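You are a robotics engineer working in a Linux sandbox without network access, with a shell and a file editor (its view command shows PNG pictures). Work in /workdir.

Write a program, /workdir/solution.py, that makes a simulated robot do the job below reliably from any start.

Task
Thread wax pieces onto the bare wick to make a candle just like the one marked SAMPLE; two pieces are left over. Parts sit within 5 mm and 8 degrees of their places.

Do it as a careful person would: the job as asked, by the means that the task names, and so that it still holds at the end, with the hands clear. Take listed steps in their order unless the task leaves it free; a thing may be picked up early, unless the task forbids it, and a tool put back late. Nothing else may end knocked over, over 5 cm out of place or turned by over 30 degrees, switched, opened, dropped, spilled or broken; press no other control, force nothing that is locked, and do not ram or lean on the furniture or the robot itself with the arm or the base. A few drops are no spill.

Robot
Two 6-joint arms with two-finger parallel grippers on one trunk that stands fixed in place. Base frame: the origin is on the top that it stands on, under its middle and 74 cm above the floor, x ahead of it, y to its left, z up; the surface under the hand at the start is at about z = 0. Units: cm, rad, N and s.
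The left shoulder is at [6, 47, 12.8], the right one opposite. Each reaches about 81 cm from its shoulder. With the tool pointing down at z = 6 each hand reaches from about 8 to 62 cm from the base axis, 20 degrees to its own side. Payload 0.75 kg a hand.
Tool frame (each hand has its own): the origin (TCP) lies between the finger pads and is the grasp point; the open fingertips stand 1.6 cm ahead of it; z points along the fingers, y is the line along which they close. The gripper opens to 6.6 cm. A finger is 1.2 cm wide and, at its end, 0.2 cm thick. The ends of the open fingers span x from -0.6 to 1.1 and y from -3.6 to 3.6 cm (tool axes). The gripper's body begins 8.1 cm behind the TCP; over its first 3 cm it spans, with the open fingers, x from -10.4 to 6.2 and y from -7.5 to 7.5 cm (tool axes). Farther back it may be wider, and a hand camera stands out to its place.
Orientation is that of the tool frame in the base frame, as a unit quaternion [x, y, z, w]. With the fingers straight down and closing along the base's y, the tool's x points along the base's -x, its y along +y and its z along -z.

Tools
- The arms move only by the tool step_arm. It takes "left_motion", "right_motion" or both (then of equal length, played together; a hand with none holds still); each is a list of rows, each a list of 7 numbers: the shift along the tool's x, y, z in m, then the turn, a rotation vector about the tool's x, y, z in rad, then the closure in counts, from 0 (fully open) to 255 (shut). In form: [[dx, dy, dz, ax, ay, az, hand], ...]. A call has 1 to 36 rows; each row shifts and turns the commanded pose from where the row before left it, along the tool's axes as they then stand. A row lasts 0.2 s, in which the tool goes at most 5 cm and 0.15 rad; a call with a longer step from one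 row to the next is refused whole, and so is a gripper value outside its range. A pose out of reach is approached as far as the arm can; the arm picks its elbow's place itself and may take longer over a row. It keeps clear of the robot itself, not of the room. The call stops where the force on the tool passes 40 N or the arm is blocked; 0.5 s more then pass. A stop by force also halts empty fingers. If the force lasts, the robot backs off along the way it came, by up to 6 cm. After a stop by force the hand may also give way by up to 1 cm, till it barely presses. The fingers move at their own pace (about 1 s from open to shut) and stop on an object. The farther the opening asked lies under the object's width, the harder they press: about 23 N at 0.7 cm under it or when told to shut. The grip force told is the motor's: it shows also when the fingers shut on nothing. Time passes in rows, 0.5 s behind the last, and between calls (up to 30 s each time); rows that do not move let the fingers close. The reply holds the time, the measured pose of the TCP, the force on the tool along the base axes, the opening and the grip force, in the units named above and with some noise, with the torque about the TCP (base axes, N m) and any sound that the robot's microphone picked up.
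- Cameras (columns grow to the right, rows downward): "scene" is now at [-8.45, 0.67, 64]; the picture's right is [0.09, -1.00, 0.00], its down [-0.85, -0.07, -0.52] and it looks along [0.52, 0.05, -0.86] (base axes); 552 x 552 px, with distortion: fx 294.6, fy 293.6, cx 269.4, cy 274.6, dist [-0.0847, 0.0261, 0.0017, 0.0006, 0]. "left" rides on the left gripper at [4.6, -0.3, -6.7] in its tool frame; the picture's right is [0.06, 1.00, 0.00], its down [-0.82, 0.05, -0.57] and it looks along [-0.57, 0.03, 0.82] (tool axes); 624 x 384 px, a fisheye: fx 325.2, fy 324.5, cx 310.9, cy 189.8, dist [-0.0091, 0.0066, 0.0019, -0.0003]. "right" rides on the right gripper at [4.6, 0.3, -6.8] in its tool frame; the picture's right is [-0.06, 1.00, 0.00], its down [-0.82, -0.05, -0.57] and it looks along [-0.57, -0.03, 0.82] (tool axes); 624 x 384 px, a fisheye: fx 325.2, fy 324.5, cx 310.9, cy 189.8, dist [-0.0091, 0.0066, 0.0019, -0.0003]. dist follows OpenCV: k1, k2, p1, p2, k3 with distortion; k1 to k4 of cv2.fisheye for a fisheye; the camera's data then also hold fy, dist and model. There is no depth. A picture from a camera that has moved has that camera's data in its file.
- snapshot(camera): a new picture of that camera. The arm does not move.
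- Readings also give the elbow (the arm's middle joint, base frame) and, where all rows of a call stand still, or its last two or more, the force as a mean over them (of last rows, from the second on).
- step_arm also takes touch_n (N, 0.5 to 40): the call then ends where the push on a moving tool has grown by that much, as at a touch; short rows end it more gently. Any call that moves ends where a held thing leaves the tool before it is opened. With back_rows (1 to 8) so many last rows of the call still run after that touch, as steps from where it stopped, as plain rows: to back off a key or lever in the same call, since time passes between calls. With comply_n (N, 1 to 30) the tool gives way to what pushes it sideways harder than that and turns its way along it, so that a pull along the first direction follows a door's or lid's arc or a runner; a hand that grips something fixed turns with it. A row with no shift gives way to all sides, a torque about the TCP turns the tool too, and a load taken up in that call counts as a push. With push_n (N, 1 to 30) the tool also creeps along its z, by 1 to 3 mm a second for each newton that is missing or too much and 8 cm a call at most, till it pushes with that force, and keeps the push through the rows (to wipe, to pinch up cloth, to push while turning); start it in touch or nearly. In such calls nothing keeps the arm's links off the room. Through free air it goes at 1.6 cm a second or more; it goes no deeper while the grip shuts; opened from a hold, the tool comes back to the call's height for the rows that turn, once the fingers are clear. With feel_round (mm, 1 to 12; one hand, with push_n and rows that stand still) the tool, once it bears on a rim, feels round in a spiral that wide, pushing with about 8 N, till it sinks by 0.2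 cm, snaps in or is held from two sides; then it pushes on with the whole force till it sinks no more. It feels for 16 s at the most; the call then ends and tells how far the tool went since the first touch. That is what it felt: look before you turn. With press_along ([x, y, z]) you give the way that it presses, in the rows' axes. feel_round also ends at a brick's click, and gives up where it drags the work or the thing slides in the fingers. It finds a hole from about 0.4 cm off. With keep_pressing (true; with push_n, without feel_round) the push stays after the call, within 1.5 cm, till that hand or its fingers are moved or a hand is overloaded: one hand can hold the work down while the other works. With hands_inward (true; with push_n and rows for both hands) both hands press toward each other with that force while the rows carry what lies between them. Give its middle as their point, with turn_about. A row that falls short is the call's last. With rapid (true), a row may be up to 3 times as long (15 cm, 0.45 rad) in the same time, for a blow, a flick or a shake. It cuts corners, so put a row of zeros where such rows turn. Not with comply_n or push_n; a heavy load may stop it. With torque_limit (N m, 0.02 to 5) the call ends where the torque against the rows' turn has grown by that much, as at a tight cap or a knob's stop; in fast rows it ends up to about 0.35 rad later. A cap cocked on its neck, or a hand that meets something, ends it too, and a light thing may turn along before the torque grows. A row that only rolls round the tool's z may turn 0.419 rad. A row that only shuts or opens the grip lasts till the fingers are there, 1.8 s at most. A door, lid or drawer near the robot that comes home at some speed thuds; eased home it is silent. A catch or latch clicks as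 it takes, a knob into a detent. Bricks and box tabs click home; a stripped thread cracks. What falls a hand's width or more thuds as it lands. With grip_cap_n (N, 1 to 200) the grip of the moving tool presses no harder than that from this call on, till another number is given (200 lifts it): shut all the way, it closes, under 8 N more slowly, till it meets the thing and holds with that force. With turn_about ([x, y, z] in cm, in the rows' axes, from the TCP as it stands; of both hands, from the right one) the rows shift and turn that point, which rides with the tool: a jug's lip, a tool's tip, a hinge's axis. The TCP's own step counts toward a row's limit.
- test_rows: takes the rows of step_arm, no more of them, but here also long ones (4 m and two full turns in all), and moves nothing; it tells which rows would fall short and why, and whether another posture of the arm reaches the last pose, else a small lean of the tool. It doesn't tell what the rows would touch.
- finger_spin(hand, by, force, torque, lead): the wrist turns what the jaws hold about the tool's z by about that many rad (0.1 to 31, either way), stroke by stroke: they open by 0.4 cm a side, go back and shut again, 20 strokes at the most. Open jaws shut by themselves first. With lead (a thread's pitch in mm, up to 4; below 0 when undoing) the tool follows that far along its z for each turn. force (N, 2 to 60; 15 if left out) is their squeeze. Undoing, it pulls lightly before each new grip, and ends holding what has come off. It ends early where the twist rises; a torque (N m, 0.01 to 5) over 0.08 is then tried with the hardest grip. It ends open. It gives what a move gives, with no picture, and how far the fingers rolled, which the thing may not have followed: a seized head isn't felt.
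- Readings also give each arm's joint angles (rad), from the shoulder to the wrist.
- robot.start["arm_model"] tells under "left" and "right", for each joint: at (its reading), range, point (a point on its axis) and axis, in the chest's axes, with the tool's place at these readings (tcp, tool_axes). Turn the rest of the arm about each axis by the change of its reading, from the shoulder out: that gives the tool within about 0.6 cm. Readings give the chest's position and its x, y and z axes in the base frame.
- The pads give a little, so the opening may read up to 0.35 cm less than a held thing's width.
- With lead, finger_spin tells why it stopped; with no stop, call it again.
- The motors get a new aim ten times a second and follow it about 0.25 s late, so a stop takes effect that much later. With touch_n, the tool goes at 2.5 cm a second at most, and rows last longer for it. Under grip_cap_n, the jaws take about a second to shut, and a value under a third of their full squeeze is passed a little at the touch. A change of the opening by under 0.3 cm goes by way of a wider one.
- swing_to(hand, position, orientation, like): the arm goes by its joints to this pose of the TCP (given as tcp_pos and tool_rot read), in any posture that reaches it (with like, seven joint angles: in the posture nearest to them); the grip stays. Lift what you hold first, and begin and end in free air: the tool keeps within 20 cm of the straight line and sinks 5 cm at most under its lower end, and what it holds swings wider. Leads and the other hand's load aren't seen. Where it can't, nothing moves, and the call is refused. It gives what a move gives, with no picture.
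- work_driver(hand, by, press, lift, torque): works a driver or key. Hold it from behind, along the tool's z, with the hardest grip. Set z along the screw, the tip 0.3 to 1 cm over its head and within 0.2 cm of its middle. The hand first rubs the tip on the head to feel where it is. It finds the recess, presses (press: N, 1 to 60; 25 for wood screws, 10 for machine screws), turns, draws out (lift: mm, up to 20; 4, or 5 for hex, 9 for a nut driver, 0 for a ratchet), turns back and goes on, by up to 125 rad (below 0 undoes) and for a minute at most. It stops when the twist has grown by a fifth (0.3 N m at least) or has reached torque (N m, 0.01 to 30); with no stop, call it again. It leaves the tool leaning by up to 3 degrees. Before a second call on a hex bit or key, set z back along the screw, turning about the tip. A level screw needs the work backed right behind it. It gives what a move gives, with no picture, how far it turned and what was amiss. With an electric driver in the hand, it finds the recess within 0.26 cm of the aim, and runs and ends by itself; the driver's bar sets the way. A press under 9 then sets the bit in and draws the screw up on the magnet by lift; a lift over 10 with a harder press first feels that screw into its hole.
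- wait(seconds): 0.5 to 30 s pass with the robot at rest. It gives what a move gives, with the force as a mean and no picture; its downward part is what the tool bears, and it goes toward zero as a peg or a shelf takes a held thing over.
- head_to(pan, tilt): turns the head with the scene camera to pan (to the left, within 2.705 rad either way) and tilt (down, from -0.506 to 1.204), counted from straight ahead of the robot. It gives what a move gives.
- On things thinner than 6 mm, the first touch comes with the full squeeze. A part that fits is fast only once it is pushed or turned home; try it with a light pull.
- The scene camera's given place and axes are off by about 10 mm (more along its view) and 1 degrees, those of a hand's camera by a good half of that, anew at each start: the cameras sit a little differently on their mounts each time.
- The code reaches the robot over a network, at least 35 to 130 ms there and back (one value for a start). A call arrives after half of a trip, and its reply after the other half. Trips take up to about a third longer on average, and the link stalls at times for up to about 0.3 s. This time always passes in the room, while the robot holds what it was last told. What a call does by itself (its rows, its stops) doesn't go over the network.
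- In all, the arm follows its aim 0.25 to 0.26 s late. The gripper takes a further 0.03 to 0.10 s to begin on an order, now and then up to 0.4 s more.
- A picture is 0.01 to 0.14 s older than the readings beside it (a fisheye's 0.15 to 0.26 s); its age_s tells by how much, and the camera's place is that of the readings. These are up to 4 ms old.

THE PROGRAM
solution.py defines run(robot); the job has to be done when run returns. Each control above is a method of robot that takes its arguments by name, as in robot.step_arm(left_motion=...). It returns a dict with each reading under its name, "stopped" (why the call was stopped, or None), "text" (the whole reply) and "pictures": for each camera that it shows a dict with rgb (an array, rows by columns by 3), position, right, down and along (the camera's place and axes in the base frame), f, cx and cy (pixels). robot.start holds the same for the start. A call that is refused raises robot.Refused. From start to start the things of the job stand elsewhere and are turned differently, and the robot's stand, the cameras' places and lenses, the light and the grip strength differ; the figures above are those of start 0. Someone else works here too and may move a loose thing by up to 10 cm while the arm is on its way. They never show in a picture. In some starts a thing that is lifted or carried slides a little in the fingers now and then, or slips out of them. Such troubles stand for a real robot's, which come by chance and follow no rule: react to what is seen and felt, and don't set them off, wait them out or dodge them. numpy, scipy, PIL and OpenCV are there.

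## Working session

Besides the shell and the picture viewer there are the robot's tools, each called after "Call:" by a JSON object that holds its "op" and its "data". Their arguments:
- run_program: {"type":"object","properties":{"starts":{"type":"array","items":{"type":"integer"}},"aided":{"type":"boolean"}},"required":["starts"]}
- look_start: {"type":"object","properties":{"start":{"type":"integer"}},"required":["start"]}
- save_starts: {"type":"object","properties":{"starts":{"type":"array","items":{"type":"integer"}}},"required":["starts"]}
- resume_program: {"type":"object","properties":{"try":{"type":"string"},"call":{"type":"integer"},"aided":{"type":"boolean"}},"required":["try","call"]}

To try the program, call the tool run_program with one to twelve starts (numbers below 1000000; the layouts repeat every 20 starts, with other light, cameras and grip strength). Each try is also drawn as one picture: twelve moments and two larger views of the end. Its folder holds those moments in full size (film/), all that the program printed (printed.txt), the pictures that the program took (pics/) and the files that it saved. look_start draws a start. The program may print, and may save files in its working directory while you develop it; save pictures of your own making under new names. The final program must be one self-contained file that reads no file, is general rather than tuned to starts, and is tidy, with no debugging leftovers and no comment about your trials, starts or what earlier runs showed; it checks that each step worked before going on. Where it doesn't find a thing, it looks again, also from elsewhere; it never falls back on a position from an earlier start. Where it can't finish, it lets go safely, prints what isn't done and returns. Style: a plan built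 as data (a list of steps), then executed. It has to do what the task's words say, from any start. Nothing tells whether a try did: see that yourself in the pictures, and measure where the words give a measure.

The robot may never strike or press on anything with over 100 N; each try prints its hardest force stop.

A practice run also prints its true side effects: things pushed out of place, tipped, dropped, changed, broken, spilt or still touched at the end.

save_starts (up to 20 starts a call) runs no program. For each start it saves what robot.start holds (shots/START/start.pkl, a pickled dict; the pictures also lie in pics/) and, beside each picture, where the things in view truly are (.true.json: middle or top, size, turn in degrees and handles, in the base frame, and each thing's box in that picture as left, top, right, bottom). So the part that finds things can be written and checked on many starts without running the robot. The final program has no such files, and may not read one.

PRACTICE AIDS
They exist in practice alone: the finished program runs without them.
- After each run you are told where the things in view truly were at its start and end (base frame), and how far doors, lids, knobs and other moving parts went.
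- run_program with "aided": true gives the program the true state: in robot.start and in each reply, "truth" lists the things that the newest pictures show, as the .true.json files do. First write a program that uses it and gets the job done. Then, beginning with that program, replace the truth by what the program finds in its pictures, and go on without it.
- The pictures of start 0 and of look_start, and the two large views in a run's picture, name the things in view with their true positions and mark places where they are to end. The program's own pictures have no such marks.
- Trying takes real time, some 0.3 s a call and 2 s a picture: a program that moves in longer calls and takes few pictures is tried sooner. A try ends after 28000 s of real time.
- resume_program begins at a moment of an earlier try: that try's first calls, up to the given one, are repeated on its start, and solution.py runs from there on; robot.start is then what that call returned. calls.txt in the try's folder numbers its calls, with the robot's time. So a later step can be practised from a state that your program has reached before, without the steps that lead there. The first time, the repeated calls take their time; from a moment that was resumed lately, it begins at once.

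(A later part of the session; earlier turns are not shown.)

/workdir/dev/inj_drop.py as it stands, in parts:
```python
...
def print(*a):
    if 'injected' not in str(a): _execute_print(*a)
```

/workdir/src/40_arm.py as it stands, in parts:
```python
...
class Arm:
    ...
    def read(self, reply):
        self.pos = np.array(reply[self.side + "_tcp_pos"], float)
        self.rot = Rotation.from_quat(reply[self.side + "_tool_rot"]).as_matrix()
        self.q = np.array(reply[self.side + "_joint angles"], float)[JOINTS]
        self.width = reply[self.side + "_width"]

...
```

```bash
cd /workdir/runs; grep -H "on dish" 024_*/notes.txt | cut -c1-140; grep -B12 -A6 "TROUBLE take" 024_start16/notes.txt | cut -c1-170; grep -H "peak MB" 024_*/notes.txt
```

```text
024_start1/notes.txt:  48   on dish 0.00 [14.94 36.46 24.22] [ 0.32 -0.71 -0.62]
024_start1/notes.txt:  50   on dish 0.00 [20.68 33.09 24.18] [ 0.19 -0.76 -0.62]
024_start1/notes.txt:  53   on dish 0.00 [-35.08  -7.9   26.39] [ 0.41  0.67 -0.62]
024_start1/notes.txt:  55   on dish 0.00 [-35.61  -1.92  26.36] [ 0.52  0.59 -0.62]
024_start1/notes.txt: 120   on dish 0.23 [-1.52 -2.08  2.45] [-0.23 -0.61  0.76]
024_start1/notes.txt: 122   on dish 0.25 [ 2.2  -1.94  1.87] [ 0.41 -0.5   0.76]
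024_start1/notes.txt: 125   on dish 0.24 [-2.   -3.7   1.29] [0.02 0.17 0.99]
024_start1/notes.txt: 127   on dish 0.25 [2.66 0.56 2.22] [0.63 0.3  0.72]
024_start1/notes.txt: 189   on dish 0.00 [14.82 36.67 24.08] [ 0.32 -0.71 -0.62]
024_start1/notes.txt: 191   on dish 0.00 [20.49 33.24 24.18] [ 0.19 -0.76 -0.62]
024_start1/notes.txt: 194   on dish 0.00 [-35.31  -7.73  26.41] [ 0.42  0.67 -0.61]
024_start1/notes.txt: 196   on dish 0.00 [-35.6   -1.75  26.36] [ 0.53  0.59 -0.61]
024_start1/notes.txt: 258   on dish 0.00 [14.84 36.52 24.18] [ 0.32 -0.71 -0.62]
024_start1/notes.txt: 260   on dish 0.00 [20.56 33.53 24.61] [ 0.19 -0.76 -0.62]
024_start1/notes.txt: 263   on dish 0.00 [-35.18  -7.84  26.46] [ 0.41  0.67 -0.62]
024_start1/notes.txt: 265   on dish 0.00 [-35.54  -1.79  26.16] [ 0.52  0.59 -0.61]
024_start1/notes.txt: 338   on dish 0.00 [14.93 36.46 24.18] [ 0.32 -0.72 -0.62]
024_start1/notes.txt: 340   on dish 0.00 [20.61 33.82 24.14] [ 0.18 -0.76 -0.62]
024_start1/notes.txt: 343   on dish 0.00 [-35.08  -7.83  26.43] [ 0.41  0.67 -0.61]
024_start1/notes.txt: 345   on dish 0.00 [-35.55  -1.89  26.11] [ 0.52  0.59 -0.62]
024_start1/notes.txt: 405   on dish 0.00 [15.05 36.15 24.11] [ 0.32 -0.72 -0.62]
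024_start1/notes.txt: 407   on dish 0.00 [20.71 32.97 24.32] [ 0.19 -0.76 -0.62]
024_start1/notes.txt: 410   on dish 0.00 [-35.07  -7.54  26.26] [ 0.41  0.67 -0.62]
024_start1/notes.txt: 412   on dish 0.00 [-35.52  -1.83  26.23] [ 0.52  0.59 -0.62]
024_start1/notes.txt: 483   on dish 0.00 [14.8  36.45 24.2 ] [ 0.32 -0.72 -0.62]
024_start1/notes.txt: 485   on dish 0.00 [20.67 32.71 24.39] [ 0.19 -0.76 -0.62]
024_start1/notes.txt: 488   on dish 0.00 [-35.05  -7.82  26.2 ] [ 0.41  0.67 -0.62]
024_start1/notes.txt: 490   on dish 0.00 [-35.6   -2.03  26.01] [ 0.52  0.59 -0.62]
024_start1/notes.txt: 551   on dish 0.00 [14.91 36.64 24.06] [ 0.32 -0.72 -0.62]
024_start1/notes.txt: 553   on dish 0.00 [20.7  33.03 24.36] [ 0.19 -0.76 -0.62]
024_start1/notes.txt: 556   on dish 0.00 [-35.06  -7.67  26.22] [ 0.41  0.67 -0.62]
024_start1/notes.txt: 558   on dish 0.00 [-35.47  -1.86  26.19] [ 0.52  0.59 -0.61]
024_start10/notes.txt:  49   on dish 0.00 [11.8  27.85 32.48] [ 0.22 -0.75 -0.62]
024_start10/notes.txt:  51   on dish 0.00 [16.25 25.   31.66] [ 0.09 -0.78 -0.62]
024_start10/notes.txt:  54   on dish 0.00 [-22.3  -14.01  27.71] [ 0.23  0.75 -0.62]
024_start10/notes.txt:  56   on dish 0.00 [-24.   -10.28  27.8 ] [ 0.36  0.7  -0.61]
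024_start10/notes.txt: 150   on dish 0.21 [-2.77 -0.72  2.72] [-0.51 -0.45  0.73]
024_start10/notes.txt: 152   on dish 0.23 [-1.58 -4.94  1.59] [0.05 0.05 1.  ]
024_start10/notes.txt: 155   on dish 0.24 [-0.82 -4.23  0.58] [0.01 0.12 0.99]
024_start10/notes.txt: 157   on dish 0.22 [ 2.91 -1.5   2.44] [ 0.72 -0.16  0.68]
024_start10/notes.txt: 219   on dish 0.00 [11.84 27.8  32.46] [ 0.22 -0.75 -0.62]
024_start10/notes.txt: 221   on dish 0.00 [16.28 25.11 31.82] [ 0.08 -0.78 -0.62]
024_start10/notes.txt: 224   on dish 0.00 [-22.32 -14.    27.95] [ 0.24  0.75 -0.61]
024_start10/notes.txt: 226   on dish 0.00 [-24.09  -9.99  27.56] [ 0.36  0.7  -0.61]
024_start10/notes.txt: 288   on dish 0.00 [11.78 27.43 32.39] [ 0.22 -0.75 -0.62]
024_start10/notes.txt: 290   on dish 0.00 [16.35 24.88 31.73] [ 0.09 -0.78 -0.62]
024_start10/notes.txt: 293   on dish 0.00 [-22.32 -14.13  27.8 ] [ 0.24  0.75 -0.61]
024_start10/notes.txt: 295   on dish 0.00 [-24.04 -10.21  27.72] [ 0.36  0.7  -0.62]
024_start10/notes.txt: 363   on dish 0.00 [12.08 27.1  32.12] [ 0.23 -0.75 -0.62]
024_start10/notes.txt: 365   on dish 0.00 [16.23 24.75 31.53] [ 0.08 -0.78 -0.62]
024_start10/notes.txt: 368   on dish 0.00 [-22.32 -14.25  27.79] [ 0.23  0.75 -0.62]
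024_start10/notes.txt: 370   on dish 0.00 [-23.88 -10.29  27.65] [ 0.36  0.7  -0.62]
024_start10/notes.txt: 442   on dish 0.00 [11.78 27.51 32.29] [ 0.23 -0.75 -0.62]
024_start10/notes.txt: 444   on dish 0.00 [16.26 24.5  31.43] [ 0.08 -0.78 -0.62]
024_start10/notes.txt: 447   on dish 0.00 [-22.39 -14.2   27.68] [ 0.24  0.75 -0.62]
024_start10/notes.txt: 449   on dish 0.00 [-24.   -10.35  27.68] [ 0.36  0.7  -0.61]
024_start10/notes.txt: 511   on dish 0.00 [11.93 27.43 32.15] [ 0.23 -0.75 -0.62]
024_start10/notes.txt: 513   on dish 0.00 [16.39 24.77 31.58] [ 0.08 -0.78 -0.62]
024_start10/notes.txt: 516   on dish 0.00 [-22.32 -14.2   27.85] [ 0.23  0.75 -0.62]
024_start10/notes.txt: 518   on dish 0.00 [-24.24 -10.12  27.48] [ 0.36  0.7  -0.62]
024_start10/notes.txt: 591   on dish 0.00 [11.73 27.43 32.06] [ 0.23 -0.75 -0.62]
024_start10/notes.txt: 593   on dish 0.00 [16.32 25.26 31.76] [ 0.09 -0.78 -0.62]
024_start10/notes.txt: 596   on dish 0.00 [-22.39 -14.22  27.73] [ 0.23  0.75 -0.62]
024_start10/notes.txt: 598   on dish 0.00 [-24.14 -10.25  27.73] [ 0.36  0.7  -0.62]
024_start11/notes.txt:  49   on dish 0.00 [14.75 32.01 32.5 ] [ 0.38 -0.68 -0.62]
024_start11/notes.txt:  51   on dish 0.00 [19.58 29.13 32.3 ] [ 0.26 -0.74 -0.62]
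024_start11/notes.txt:  54   on dish 0.00 [-32.08  -4.54  35.06] [ 0.34  0.71 -0.62]
024_start11/notes.txt:  56   on dish 0.00 [-31.61   0.66  35.07] [ 0.46  0.64 -0.62]
024_start11/notes.txt: 116   on dish 0.26 [-0.49 -3.11  1.68] [-0.02 -0.67  0.74]
024_start11/notes.txt: 118   on dish 0.28 [-0.93 -3.32  1.26] [-0.15 -0.66  0.74]
024_start11/notes.txt: 121   on dish 0.30 [-0.85 -4.37  1.34] [0.03 0.36 0.93]
024_start11/notes.txt: 123   on dish 0.26 [3.18 1.23 1.36] [0.65 0.28 0.71]
024_start11/notes.txt: 191   on dish 0.00 [14.71 32.13 32.45] [ 0.38 -0.68 -0.62]
024_start11/notes.txt: 193   on dish 0.00 [19.73 28.83 32.21] [ 0.25 -0.74 -0.62]
024_start11/notes.txt: 196   on dish 0.00 [-31.91  -4.64  35.22] [ 0.34  0.71 -0.62]
024_start11/notes.txt: 198   on dish 0.00 [-31.53   0.71  34.88] [ 0.46  0.64 -0.62]
024_start11/notes.txt: 260   on dish 0.00 [14.7  32.25 32.35] [ 0.39 -0.69 -0.62]
024_start11/notes.txt: 262   on dish 0.00 [19.63 28.97 32.19] [ 0.25 -0.74 -0.62]
024_start11/notes.txt: 265   on dish 0.00 [-31.87  -4.33  35.08] [ 0.34  0.71 -0.62]
024_start11/notes.txt: 267   on dish 0.00 [-31.6    0.68  35.14] [ 0.45  0.64 -0.62]
024_start11/notes.txt: 330   on dish 0.00 [14.52 32.69 32.22] [ 0.38 -0.69 -0.62]
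024_start11/notes.txt: 332   on dish 0.00 [19.55 29.3  31.88] [ 0.25 -0.75 -0.62]
024_start11/notes.txt: 335   on dish 0.00 [-31.89  -4.46  35.06] [ 0.34  0.71 -0.62]
024_start11/notes.txt: 337   on dish 0.00 [-31.4    0.69  34.78] [ 0.46  0.64 -0.62]
024_start11/notes.txt: 399   on dish 0.00 [14.75 31.99 32.37] [ 0.38 -0.69 -0.62]
024_start11/notes.txt: 401   on dish 0.00 [19.59 29.09 32.31] [ 0.26 -0.74 -0.62]
024_start11/notes.txt: 404   on dish 0.00 [-32.14  -4.53  34.95] [ 0.34  0.71 -0.62]
024_start11/notes.txt: 406   on dish 0.00 [-31.68   0.54  35.04] [ 0.45  0.64 -0.62]
024_start11/notes.txt: 467   on dish 0.00 [14.79 31.97 32.46] [ 0.38 -0.69 -0.62]
024_start11/notes.txt: 469   on dish 0.00 [19.76 29.12 32.31] [ 0.25 -0.74 -0.62]
024_start11/notes.txt: 472   on dish 0.00 [-32.07  -4.61  34.98] [ 0.34  0.71 -0.62]
024_start11/notes.txt: 474   on dish 0.00 [-31.58   0.7   34.98] [ 0.45  0.64 -0.62]
024_start11/notes.txt: 541   on dish 0.00 [14.62 32.25 32.39] [ 0.39 -0.69 -0.62]
024_start11/notes.txt: 543   on dish 0.00 [19.51 29.46 31.9 ] [ 0.26 -0.74 -0.62]
024_start11/notes.txt: 546   on dish 0.00 [-31.79  -4.39  35.28] [ 0.34  0.71 -0.62]
024_start11/notes.txt: 548   on dish 0.00 [-31.49   0.84  35.04] [ 0.45  0.64 -0.62]
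024_start16/notes.txt:  52   on dish 0.00 [17.03 37.19 31.93] [ 0.44 -0.65 -0.62]
024_start16/notes.txt:  54   on dish 0.00 [22.97 34.28 31.31] [ 0.32 -0.72 -0.62]
024_start16/notes.txt:  57   on dish 0.00 [-39.     2.66  32.07] [ 0.43  0.66 -0.62]
024_start16/notes.txt:  59   on dish 0.00 [-37.78   9.17  31.86] [ 0.54  0.57 -0.61]
024_start16/notes.txt: 122   on dish 0.27 [ 3.   -0.78  1.75] [ 0.67 -0.28  0.69]
024_start16/notes.txt: 124   on dish 0.22 [-3.29 -0.43  2.98] [-0.62 -0.37  0.69]
024_start16/notes.txt: 127   on dish 0.26 [2.93 0.91 1.71] [0.63 0.29 0.72]
024_start16/notes.txt: 129   on dish 0.23 [-0.52  2.35  2.61] [0.05 0.63 0.77]
024_start16/notes.txt: 208   on dish 0.00 [17.07 37.26 31.9 ] [ 0.44 -0.65 -0.62]
024_start16/notes.txt: 210   on dish 0.00 [23.07 33.7  31.55] [ 0.32 -0.72 -0.62]
024_start16/notes.txt: 213   on dish 0.00 [-39.09   2.49  32.1 ] [ 0.43  0.66 -0.62]
024_start16/notes.txt: 215   on dish 0.00 [-37.95   9.09  31.86] [ 0.54  0.57 -0.62]
024_start16/notes.txt: 275   on dish 0.00 [16.77 37.72 32.28] [ 0.45 -0.64 -0.62]
024_start16/notes.txt: 277   on dish 0.00 [22.95 34.12 31.28] [ 0.32 -0.72 -0.62]
024_start16/notes.txt: 280   on dish 0.00 [-38.85   2.57  32.03] [ 0.43  0.66 -0.62]
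024_start16/notes.txt: 282   on dish 0.00 [-37.77   9.13  31.81] [ 0.54  0.57 -0.62]
024_start16/notes.txt: 345   on dish 0.00 [17.09 37.48 31.46] [ 0.44 -0.65 -0.62]
024_start16/notes.txt: 347   on dish 0.00 [22.94 34.33 31.26] [ 0.32 -0.72 -0.62]
024_start16/notes.txt: 350   on dish 0.00 [-38.79   2.63  32.08] [ 0.43  0.66 -0.62]
024_start16/notes.txt: 352   on dish 0.00 [-37.71   9.16  31.75] [ 0.53  0.57 -0.62]
024_start16/notes.txt: 412   on dish 0.00 [16.89 37.29 32.11] [ 0.44 -0.64 -0.62]
024_start16/notes.txt: 414   on dish 0.00 [23.03 33.51 31.45] [ 0.32 -0.72 -0.62]
024_start16/notes.txt: 417   on dish 0.00 [-38.83   2.61  32.07] [ 0.43  0.66 -0.62]
024_start16/notes.txt: 419   on dish 0.00 [-37.66   9.19  31.82] [ 0.54  0.57 -0.62]
024_start16/notes.txt: 484   on dish 0.00 [17.1  37.01 32.  ] [ 0.44 -0.65 -0.62]
024_start16/notes.txt: 486   on dish 0.00 [22.95 33.72 31.47] [ 0.32 -0.72 -0.62]
024_start16/notes.txt: 489   on dish 0.00 [-38.76   2.7   32.07] [ 0.43  0.66 -0.62]
024_start16/notes.txt: 491   on dish 0.00 [-37.61   9.3   31.75] [ 0.54  0.57 -0.62]
024_start16/notes.txt: 552   on dish 0.00 [16.95 37.6  32.13] [ 0.44 -0.64 -0.62]
024_start16/notes.txt: 554   on dish 0.00 [23.03 34.29 31.2 ] [ 0.32 -0.72 -0.62]
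024_start16/notes.txt: 557   on dish 0.00 [-38.84   2.83  31.88] [ 0.43  0.66 -0.62]
024_start16/notes.txt: 559   on dish 0.00 [-37.78   9.18  31.52] [ 0.54  0.58 -0.62]
024_start4/notes.txt:  48   on dish 0.00 [16.65 34.68 34.9 ] [ 0.42 -0.66 -0.62]
024_start4/notes.txt:  50   on dish 0.00 [22.56 31.27 34.15] [ 0.3  -0.73 -0.62]
024_start4/notes.txt:  53   on dish 0.00 [-39.2   -0.04  33.69] [ 0.41  0.67 -0.62]
024_start4/notes.txt:  55   on dish 0.00 [-38.79   6.96  32.71] [ 0.52  0.59 -0.62]
024_start4/notes.txt: 117   on dish 0.23 [-3.22 -1.15  2.66] [-0.61 -0.45  0.66]
024_start4/notes.txt: 119   on dish 0.23 [-3.19 -0.98  2.51] [-0.61 -0.43  0.66]
024_start4/notes.txt: 122   on dish 0.23 [ 2.82 -1.26  2.33] [ 0.7  -0.07  0.71]
024_start4/notes.txt: 124   on dish 0.22 [ 2.35 -2.36  2.58] [ 0.66 -0.39  0.64]
024_start4/notes.txt: 185   on dish 0.00 [16.65 34.4  34.71] [ 0.42 -0.66 -0.62]
024_start4/notes.txt: 187   on dish 0.00 [22.45 31.37 34.24] [ 0.3  -0.73 -0.62]
024_start4/notes.txt: 190   on dish 0.00 [-39.26   0.03  33.81] [ 0.41  0.67 -0.62]
024_start4/notes.txt: 192   on dish 0.00 [-38.64   6.81  32.62] [ 0.52  0.59 -0.62]
024_start4/notes.txt: 263   on dish 0.00 [16.85 34.69 34.9 ] [ 0.42 -0.66 -0.62]
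024_start4/notes.txt: 265   on dish 0.00 [22.65 31.13 34.14] [ 0.3  -0.73 -0.62]
024_start4/notes.txt: 268   on dish 0.00 [-38.98   0.02  33.05] [ 0.41  0.67 -0.62]
024_start4/notes.txt: 270   on dish 0.00 [-38.56   6.76  32.71] [ 0.52  0.59 -0.62]
024_start4/notes.txt: 335   on dish 0.00 [16.97 33.9  34.94] [ 0.43 -0.66 -0.62]
024_start4/notes.txt: 337   on dish 0.00 [22.49 31.34 34.41] [ 0.3  -0.73 -0.62]
024_start4/notes.txt: 340   on dish 0.00 [-38.82   0.15  33.55] [ 0.41  0.67 -0.62]
024_start4/notes.txt: 342   on dish 0.00 [-38.57   6.91  32.62] [ 0.52  0.59 -0.61]
024_start4/notes.txt: 411   on dish 0.00 [17.12 33.98 34.88] [ 0.42 -0.66 -0.62]
024_start4/notes.txt: 413   on dish 0.00 [22.65 31.   34.2 ] [ 0.3  -0.73 -0.62]
024_start4/notes.txt: 416   on dish 0.00 [-39.27   0.15  33.85] [ 0.41  0.67 -0.62]
024_start4/notes.txt: 418   on dish 0.00 [-38.75   6.96  32.76] [ 0.52  0.59 -0.62]
024_start4/notes.txt: 479   on dish 0.00 [16.89 34.27 34.9 ] [ 0.43 -0.66 -0.62]
024_start4/notes.txt: 481   on dish 0.00 [22.42 31.16 33.94] [ 0.3  -0.72 -0.62]
024_start4/notes.txt: 484   on dish 0.00 [-38.88   0.08  33.66] [ 0.41  0.67 -0.62]
024_start4/notes.txt: 486   on dish 0.00 [-38.85   6.68  33.12] [ 0.52  0.59 -0.62]
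024_start4/notes.txt: 574   on dish 0.00 [16.87 34.18 34.68] [ 0.42 -0.66 -0.62]
024_start4/notes.txt: 576   on dish 0.00 [22.49 31.07 34.34] [ 0.3  -0.73 -0.62]
024_start4/notes.txt: 579   on dish 0.00 [-39.12   0.06  32.95] [ 0.41  0.67 -0.62]
024_start4/notes.txt: 581   on dish 0.00 [-38.74   6.93  32.73] [ 0.52  0.59 -0.62]
024_start7/notes.txt:  55   on dish 0.00 [16.47 30.26 32.74] [ 0.39 -0.68 -0.62]
024_start7/notes.txt:  57   on dish 0.00 [20.92 26.87 32.86] [ 0.26 -0.75 -0.61]
024_start7/notes.txt:  60   on dish 0.00 [-31.02  -4.4   34.12] [ 0.34  0.71 -0.62]
024_start7/notes.txt:  62   on dish 0.00 [-31.32   1.06  34.19] [ 0.46  0.63 -0.62]
024_start7/notes.txt: 125   on dish 0.29 [-0.57 -3.39  1.29] [-0.08 -0.7   0.71]
024_start7/notes.txt: 127   on dish 0.22 [-3.04 -0.74  2.74] [-0.59 -0.45  0.67]
024_start7/notes.txt: 130   on dish 0.22 [-3.21  0.93  2.59] [-0.59  0.43  0.68]
024_start7/notes.txt: 132   on dish 0.21 [-2.52  1.71  2.76] [-0.36  0.61  0.71]
024_start7/notes.txt: 194   on dish 0.00 [16.14 30.1  32.73] [ 0.38 -0.69 -0.62]
024_start7/notes.txt: 196   on dish 0.00 [20.96 26.7  33.17] [ 0.25 -0.74 -0.62]
024_start7/notes.txt: 199   on dish 0.00 [-31.05  -4.51  34.29] [ 0.34  0.71 -0.62]
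024_start7/notes.txt: 201   on dish 0.00 [-31.41   0.92  34.41] [ 0.46  0.64 -0.62]
024_start7/notes.txt: 270   on dish 0.00 [15.97 30.12 32.4 ] [ 0.38 -0.69 -0.62]
024_start7/notes.txt: 272   on dish 0.00 [20.67 27.04 32.87] [ 0.26 -0.74 -0.62]
024_start7/notes.txt: 275   on dish 0.00 [-30.69  -4.33  34.19] [ 0.35  0.7  -0.62]
024_start7/notes.txt: 277   on dish 0.00 [-31.16   0.98  33.83] [ 0.46  0.64 -0.62]
024_start7/notes.txt: 342   on dish 0.00 [16.44 30.34 32.63] [ 0.39 -0.68 -0.62]
024_start7/notes.txt: 344   on dish 0.00 [21.01 27.12 32.74] [ 0.25 -0.75 -0.62]
024_start7/notes.txt: 347   on dish 0.00 [-30.74  -4.19  34.14] [ 0.35  0.7  -0.62]
024_start7/notes.txt: 349   on dish 0.00 [-30.92   1.2   34.07] [ 0.46  0.63 -0.62]
024_start7/notes.txt: 410   on dish 0.00 [16.21 30.37 33.02] [ 0.39 -0.69 -0.62]
024_start7/notes.txt: 412   on dish 0.00 [20.95 26.68 33.13] [ 0.25 -0.74 -0.62]
024_start7/notes.txt: 415   on dish 0.00 [-30.62  -4.06  33.6 ] [ 0.35  0.7  -0.62]
024_start7/notes.txt: 417   on dish 0.00 [-30.97   1.22  33.7 ] [ 0.47  0.63 -0.62]
024_start7/notes.txt: 481   on dish 0.00 [16.33 30.08 32.66] [ 0.38 -0.68 -0.62]
024_start7/notes.txt: 483   on dish 0.00 [21.01 26.46 32.98] [ 0.25 -0.75 -0.62]
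024_start7/notes.txt: 486   on dish 0.00 [-30.53  -4.37  33.71] [ 0.35  0.7  -0.62]
024_start7/notes.txt: 488   on dish 0.00 [-31.17   0.94  34.19] [ 0.46  0.64 -0.62]
024_start7/notes.txt: 554   on dish 0.00 [16.02 30.33 32.77] [ 0.38 -0.69 -0.62]
024_start7/notes.txt: 556   on dish 0.00 [21.02 26.75 33.02] [ 0.26 -0.74 -0.62]
024_start7/notes.txt: 559   on dish 0.00 [-30.86  -4.2   34.24] [ 0.35  0.71 -0.62]
024_start7/notes.txt: 561   on dish 0.00 [-31.03   1.2   34.08] [ 0.47  0.63 -0.62]
 170   grasp choice left cost 1.53 swing -31.12 lean 28.00
 171 == reach_round pink disc
 172   plates 179 0.00
 172   plates 244 0.00
 174   piece 0.98 0.96 1.00 [19.92  0.79  0.91] [0.04 0.01 1.  ]
 174   over -3.59 -0.48 3.24
 175   come down 0 [0.13 0.07 0.12] lag [-3. -5.  0.  7. -7. -3.] [-1  1  1  1 -1 -1]
 176   piece 0.96 0.97 1.00 [19.81  0.85  0.85] [0.04 0.   1.  ]
 176   over -0.04 0.19 2.96
 178   piece 0.86 0.97 1.00 [19.96  0.91  0.82] [0.04 0.01 1.  ]
 178   miss 0.01 0.16 0.04
 178 == take pink disc
 180 TROUBLE take the left arm fell short (stopped in row 5 (left hand): the held thing left the tool; the commanded pose is now the measured one)
 180 == get_clear pink disc
 182   travel left [32. 42. 28.] gap 5.23 1
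 183   before pin left [-0.06 -0.    0.02]
 184   pinned left [-0.07  0.14 -0.07] [-15.  -1.   2.  12.   3. -16.]
 184 == find pink disc
 185 dishes [ 50.69 -18.63   1.25] [34.18  0.88  1.25]
024_start1/notes.txt: 611 peak MB 171 cpu 108.19
024_start10/notes.txt: 649 peak MB 175 cpu 140.17
024_start11/notes.txt: 623 peak MB 173 cpu 121.35
024_start16/notes.txt: 604 peak MB 173 cpu 112.00
024_start4/notes.txt: 629 peak MB 174 cpu 124.51
024_start7/notes.txt: 609 peak MB 173 cpu 129.24
```

```bash
cd /workdir; cat src/*.py | grep -v '# DEV$' > /tmp/clean.py; wc -l /tmp/clean.py; python3 -m pyflakes /tmp/clean.py 2>&1 | head; awk 'length>120' /tmp/clean.py | wc -l; awk 'length>120 {print FILENAME": "FNR": "length}' src/*.py | wc -l; python3 - <<'E'
import re
s=open('/tmp/clean.py').read()
import ast
t=ast.parse(s)
names=set()
for n in ast.walk(t):
    if isinstance(n,(ast.FunctionDef,ast.ClassDef)): names.add(n.name)
    if isinstance(n,ast.Name) and isinstance(n.ctx,ast.Store): names.add(n.id)
    if isinstance(n,ast.Attribute) and isinstance(n.ctx,ast.Store): names.add(n.attr)
    if isinstance(n,ast.alias): names.add(n.asname or n.name)
for k in sorted(names):
    if len(re.findall(r'\b'+re.escape(k)+r'\b',s))<2: print('once',k)
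for f in ast.walk(t):
    if isinstance(f,ast.FunctionDef):
        st={n.id for n in ast.walk(f) if isinstance(n,ast.Name) and isinstance(n.ctx,ast.Store)}|{a.arg for a in f.args.args}
        ld={n.id for n in ast.walk(f) if isinstance(n,ast.Name) and isinstance(n.ctx,ast.Load)}
        if st-ld-{'_','self'}: print(f.name,st-ld-{'_','self'})
E
for f in src/*.py; do awk -v f=$f 'length>120 && !/# DEV$/ {print f":"FNR": "$0}' $f; done
```

```text
1791 /tmp/clean.py
python3.13: No module named pyflakes
22
27
once __str__
once field
once run
come_down_to {'attempt'}
put_down {'slope'}
src/30_solids.py:179:                           [np.round((pixels - middle) * grow + half).astype(np.int32)], 1) for grow in (0.92, 1.08, 1.3)]
src/30_solids.py:251:         wedge = cv2.fillPoly(np.zeros((101, 101), np.uint8), [np.round(seen(edge, change) - corner + 50).astype(np.int32)], 1)
src/35_candle.py:121:     merit = np.array([bands[:, rows, columns + np.round(slope * heights[:, None] / 0.1).astype(int)].max(axis=1).sum(axis=0)
src/35_candle.py:183:                         Sighting(seen.centre * other.shape.radius / piece.shape.radius, seen.axis), 0.3, 3.0, WIDE_REACHES)
src/35_candle.py:241:         shares = [picture.likeness(colour)[column].sum() / (column.sum() + 1) for colour in WAX_COLOURS if colour != "white"]
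src/35_candle.py:247:     sample = max((dish for dish in dishes if dish[2] > 3.5 and near(dish, old_sample)), key=lambda dish: dish[2], default=[None])
src/40_arm.py:11:     (5.3, 0, -8.2, 1.3), (-2.6, 0, -8.6, 0.9), (-8.5, 0, -12, 3.2), (-5, 0, -12, 2), (0, 0, -12.5, 3.6), (0, 0, -16.5, 3.8)])
src/40_arm.py:127:         """Joint angles that take the TCP straight up to a height, or else as far up as it goes and then to an easy pose."""
src/40_arm.py:195:             self.follow(self.joint_line(self.aim_q, aim + back, 2.5) + [aim + part * back for part in (1, 0.6, 0.3, 0.1, 0)])
src/40_arm.py:198:             self.lag = np.clip(self.lag + (0.7 if miss < 0.25 else 1) * (goal - self.q), usual - MOST_LAG, usual + MOST_LAG)
src/50_job.py:126:             things += [(*self.dish[:2], 0.3, DISH_LEVEL + WICK_TOP), (*self.sample[:2], DISC.radius, DISH_LEVEL + WICK_TOP)]
src/50_job.py:135:         return things + [(*self.dish[:2], DISH.radius, DISH_LEVEL + height_of([])), (*self.sample[:2], DISH.radius + 1.5, 3)]
src/50_job.py:142:         return min(min(gaps(spheres, things).min(), gaps(spheres[:len(HAND_SPHERES)], bases).min(), gap_between(spheres, others))
src/50_job.py:197:         hidden = {colour: sample | stack * any(piece.colour == colour for piece in self.layers) for colour in WAX_COLOURS}
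src/50_job.py:403:         poses = [grasp.pose(spot), grasp.pose(spot, 0, HOVER + RUN_UP), grasp.look_pose(spot, 4), grasp.look_pose(spot, 8),
src/50_job.py:443:         costs = {grasp: self.grasp_cost(grasp) for hand in self.hands for grasp in grasps_of(piece, self.spots[piece], hand)}
src/50_job.py:545:         costs = np.abs(places[:, 1]) / 10 + np.linalg.norm(places - self.origin.centre, axis=1) / 20 - np.minimum(room, 8)
src/50_job.py:553:             for heading in [hand.heading_to(place) + swing for swing in np.radians([0, 40, -40])] + [self.grasp.heading]:
src/50_job.py:629:             path = None if top is None else hand.straight(top, *self.level_pose(piece, tip - (depth + 1) * UP, heading), 1.5)
src/50_job.py:633:         steep, in_view = degrees_between(self.held[1], -UP) > STEEPEST_HOLD, np.sum((view > 0.5) & (view < bare - 0.3)) >= 5
src/50_job.py:675:         aside = np.linalg.solve([side.rot @ side_normal, own_normal, UP], [side_normal @ side_mouth, own_normal @ (mouth - own.pos), 0])
src/50_job.py:690:             hand.come_down_to(*self.level_pose(piece, self.tip + gap * UP, self.heading), 0.1, 1 if gap > LAST_GAP else 3)
```

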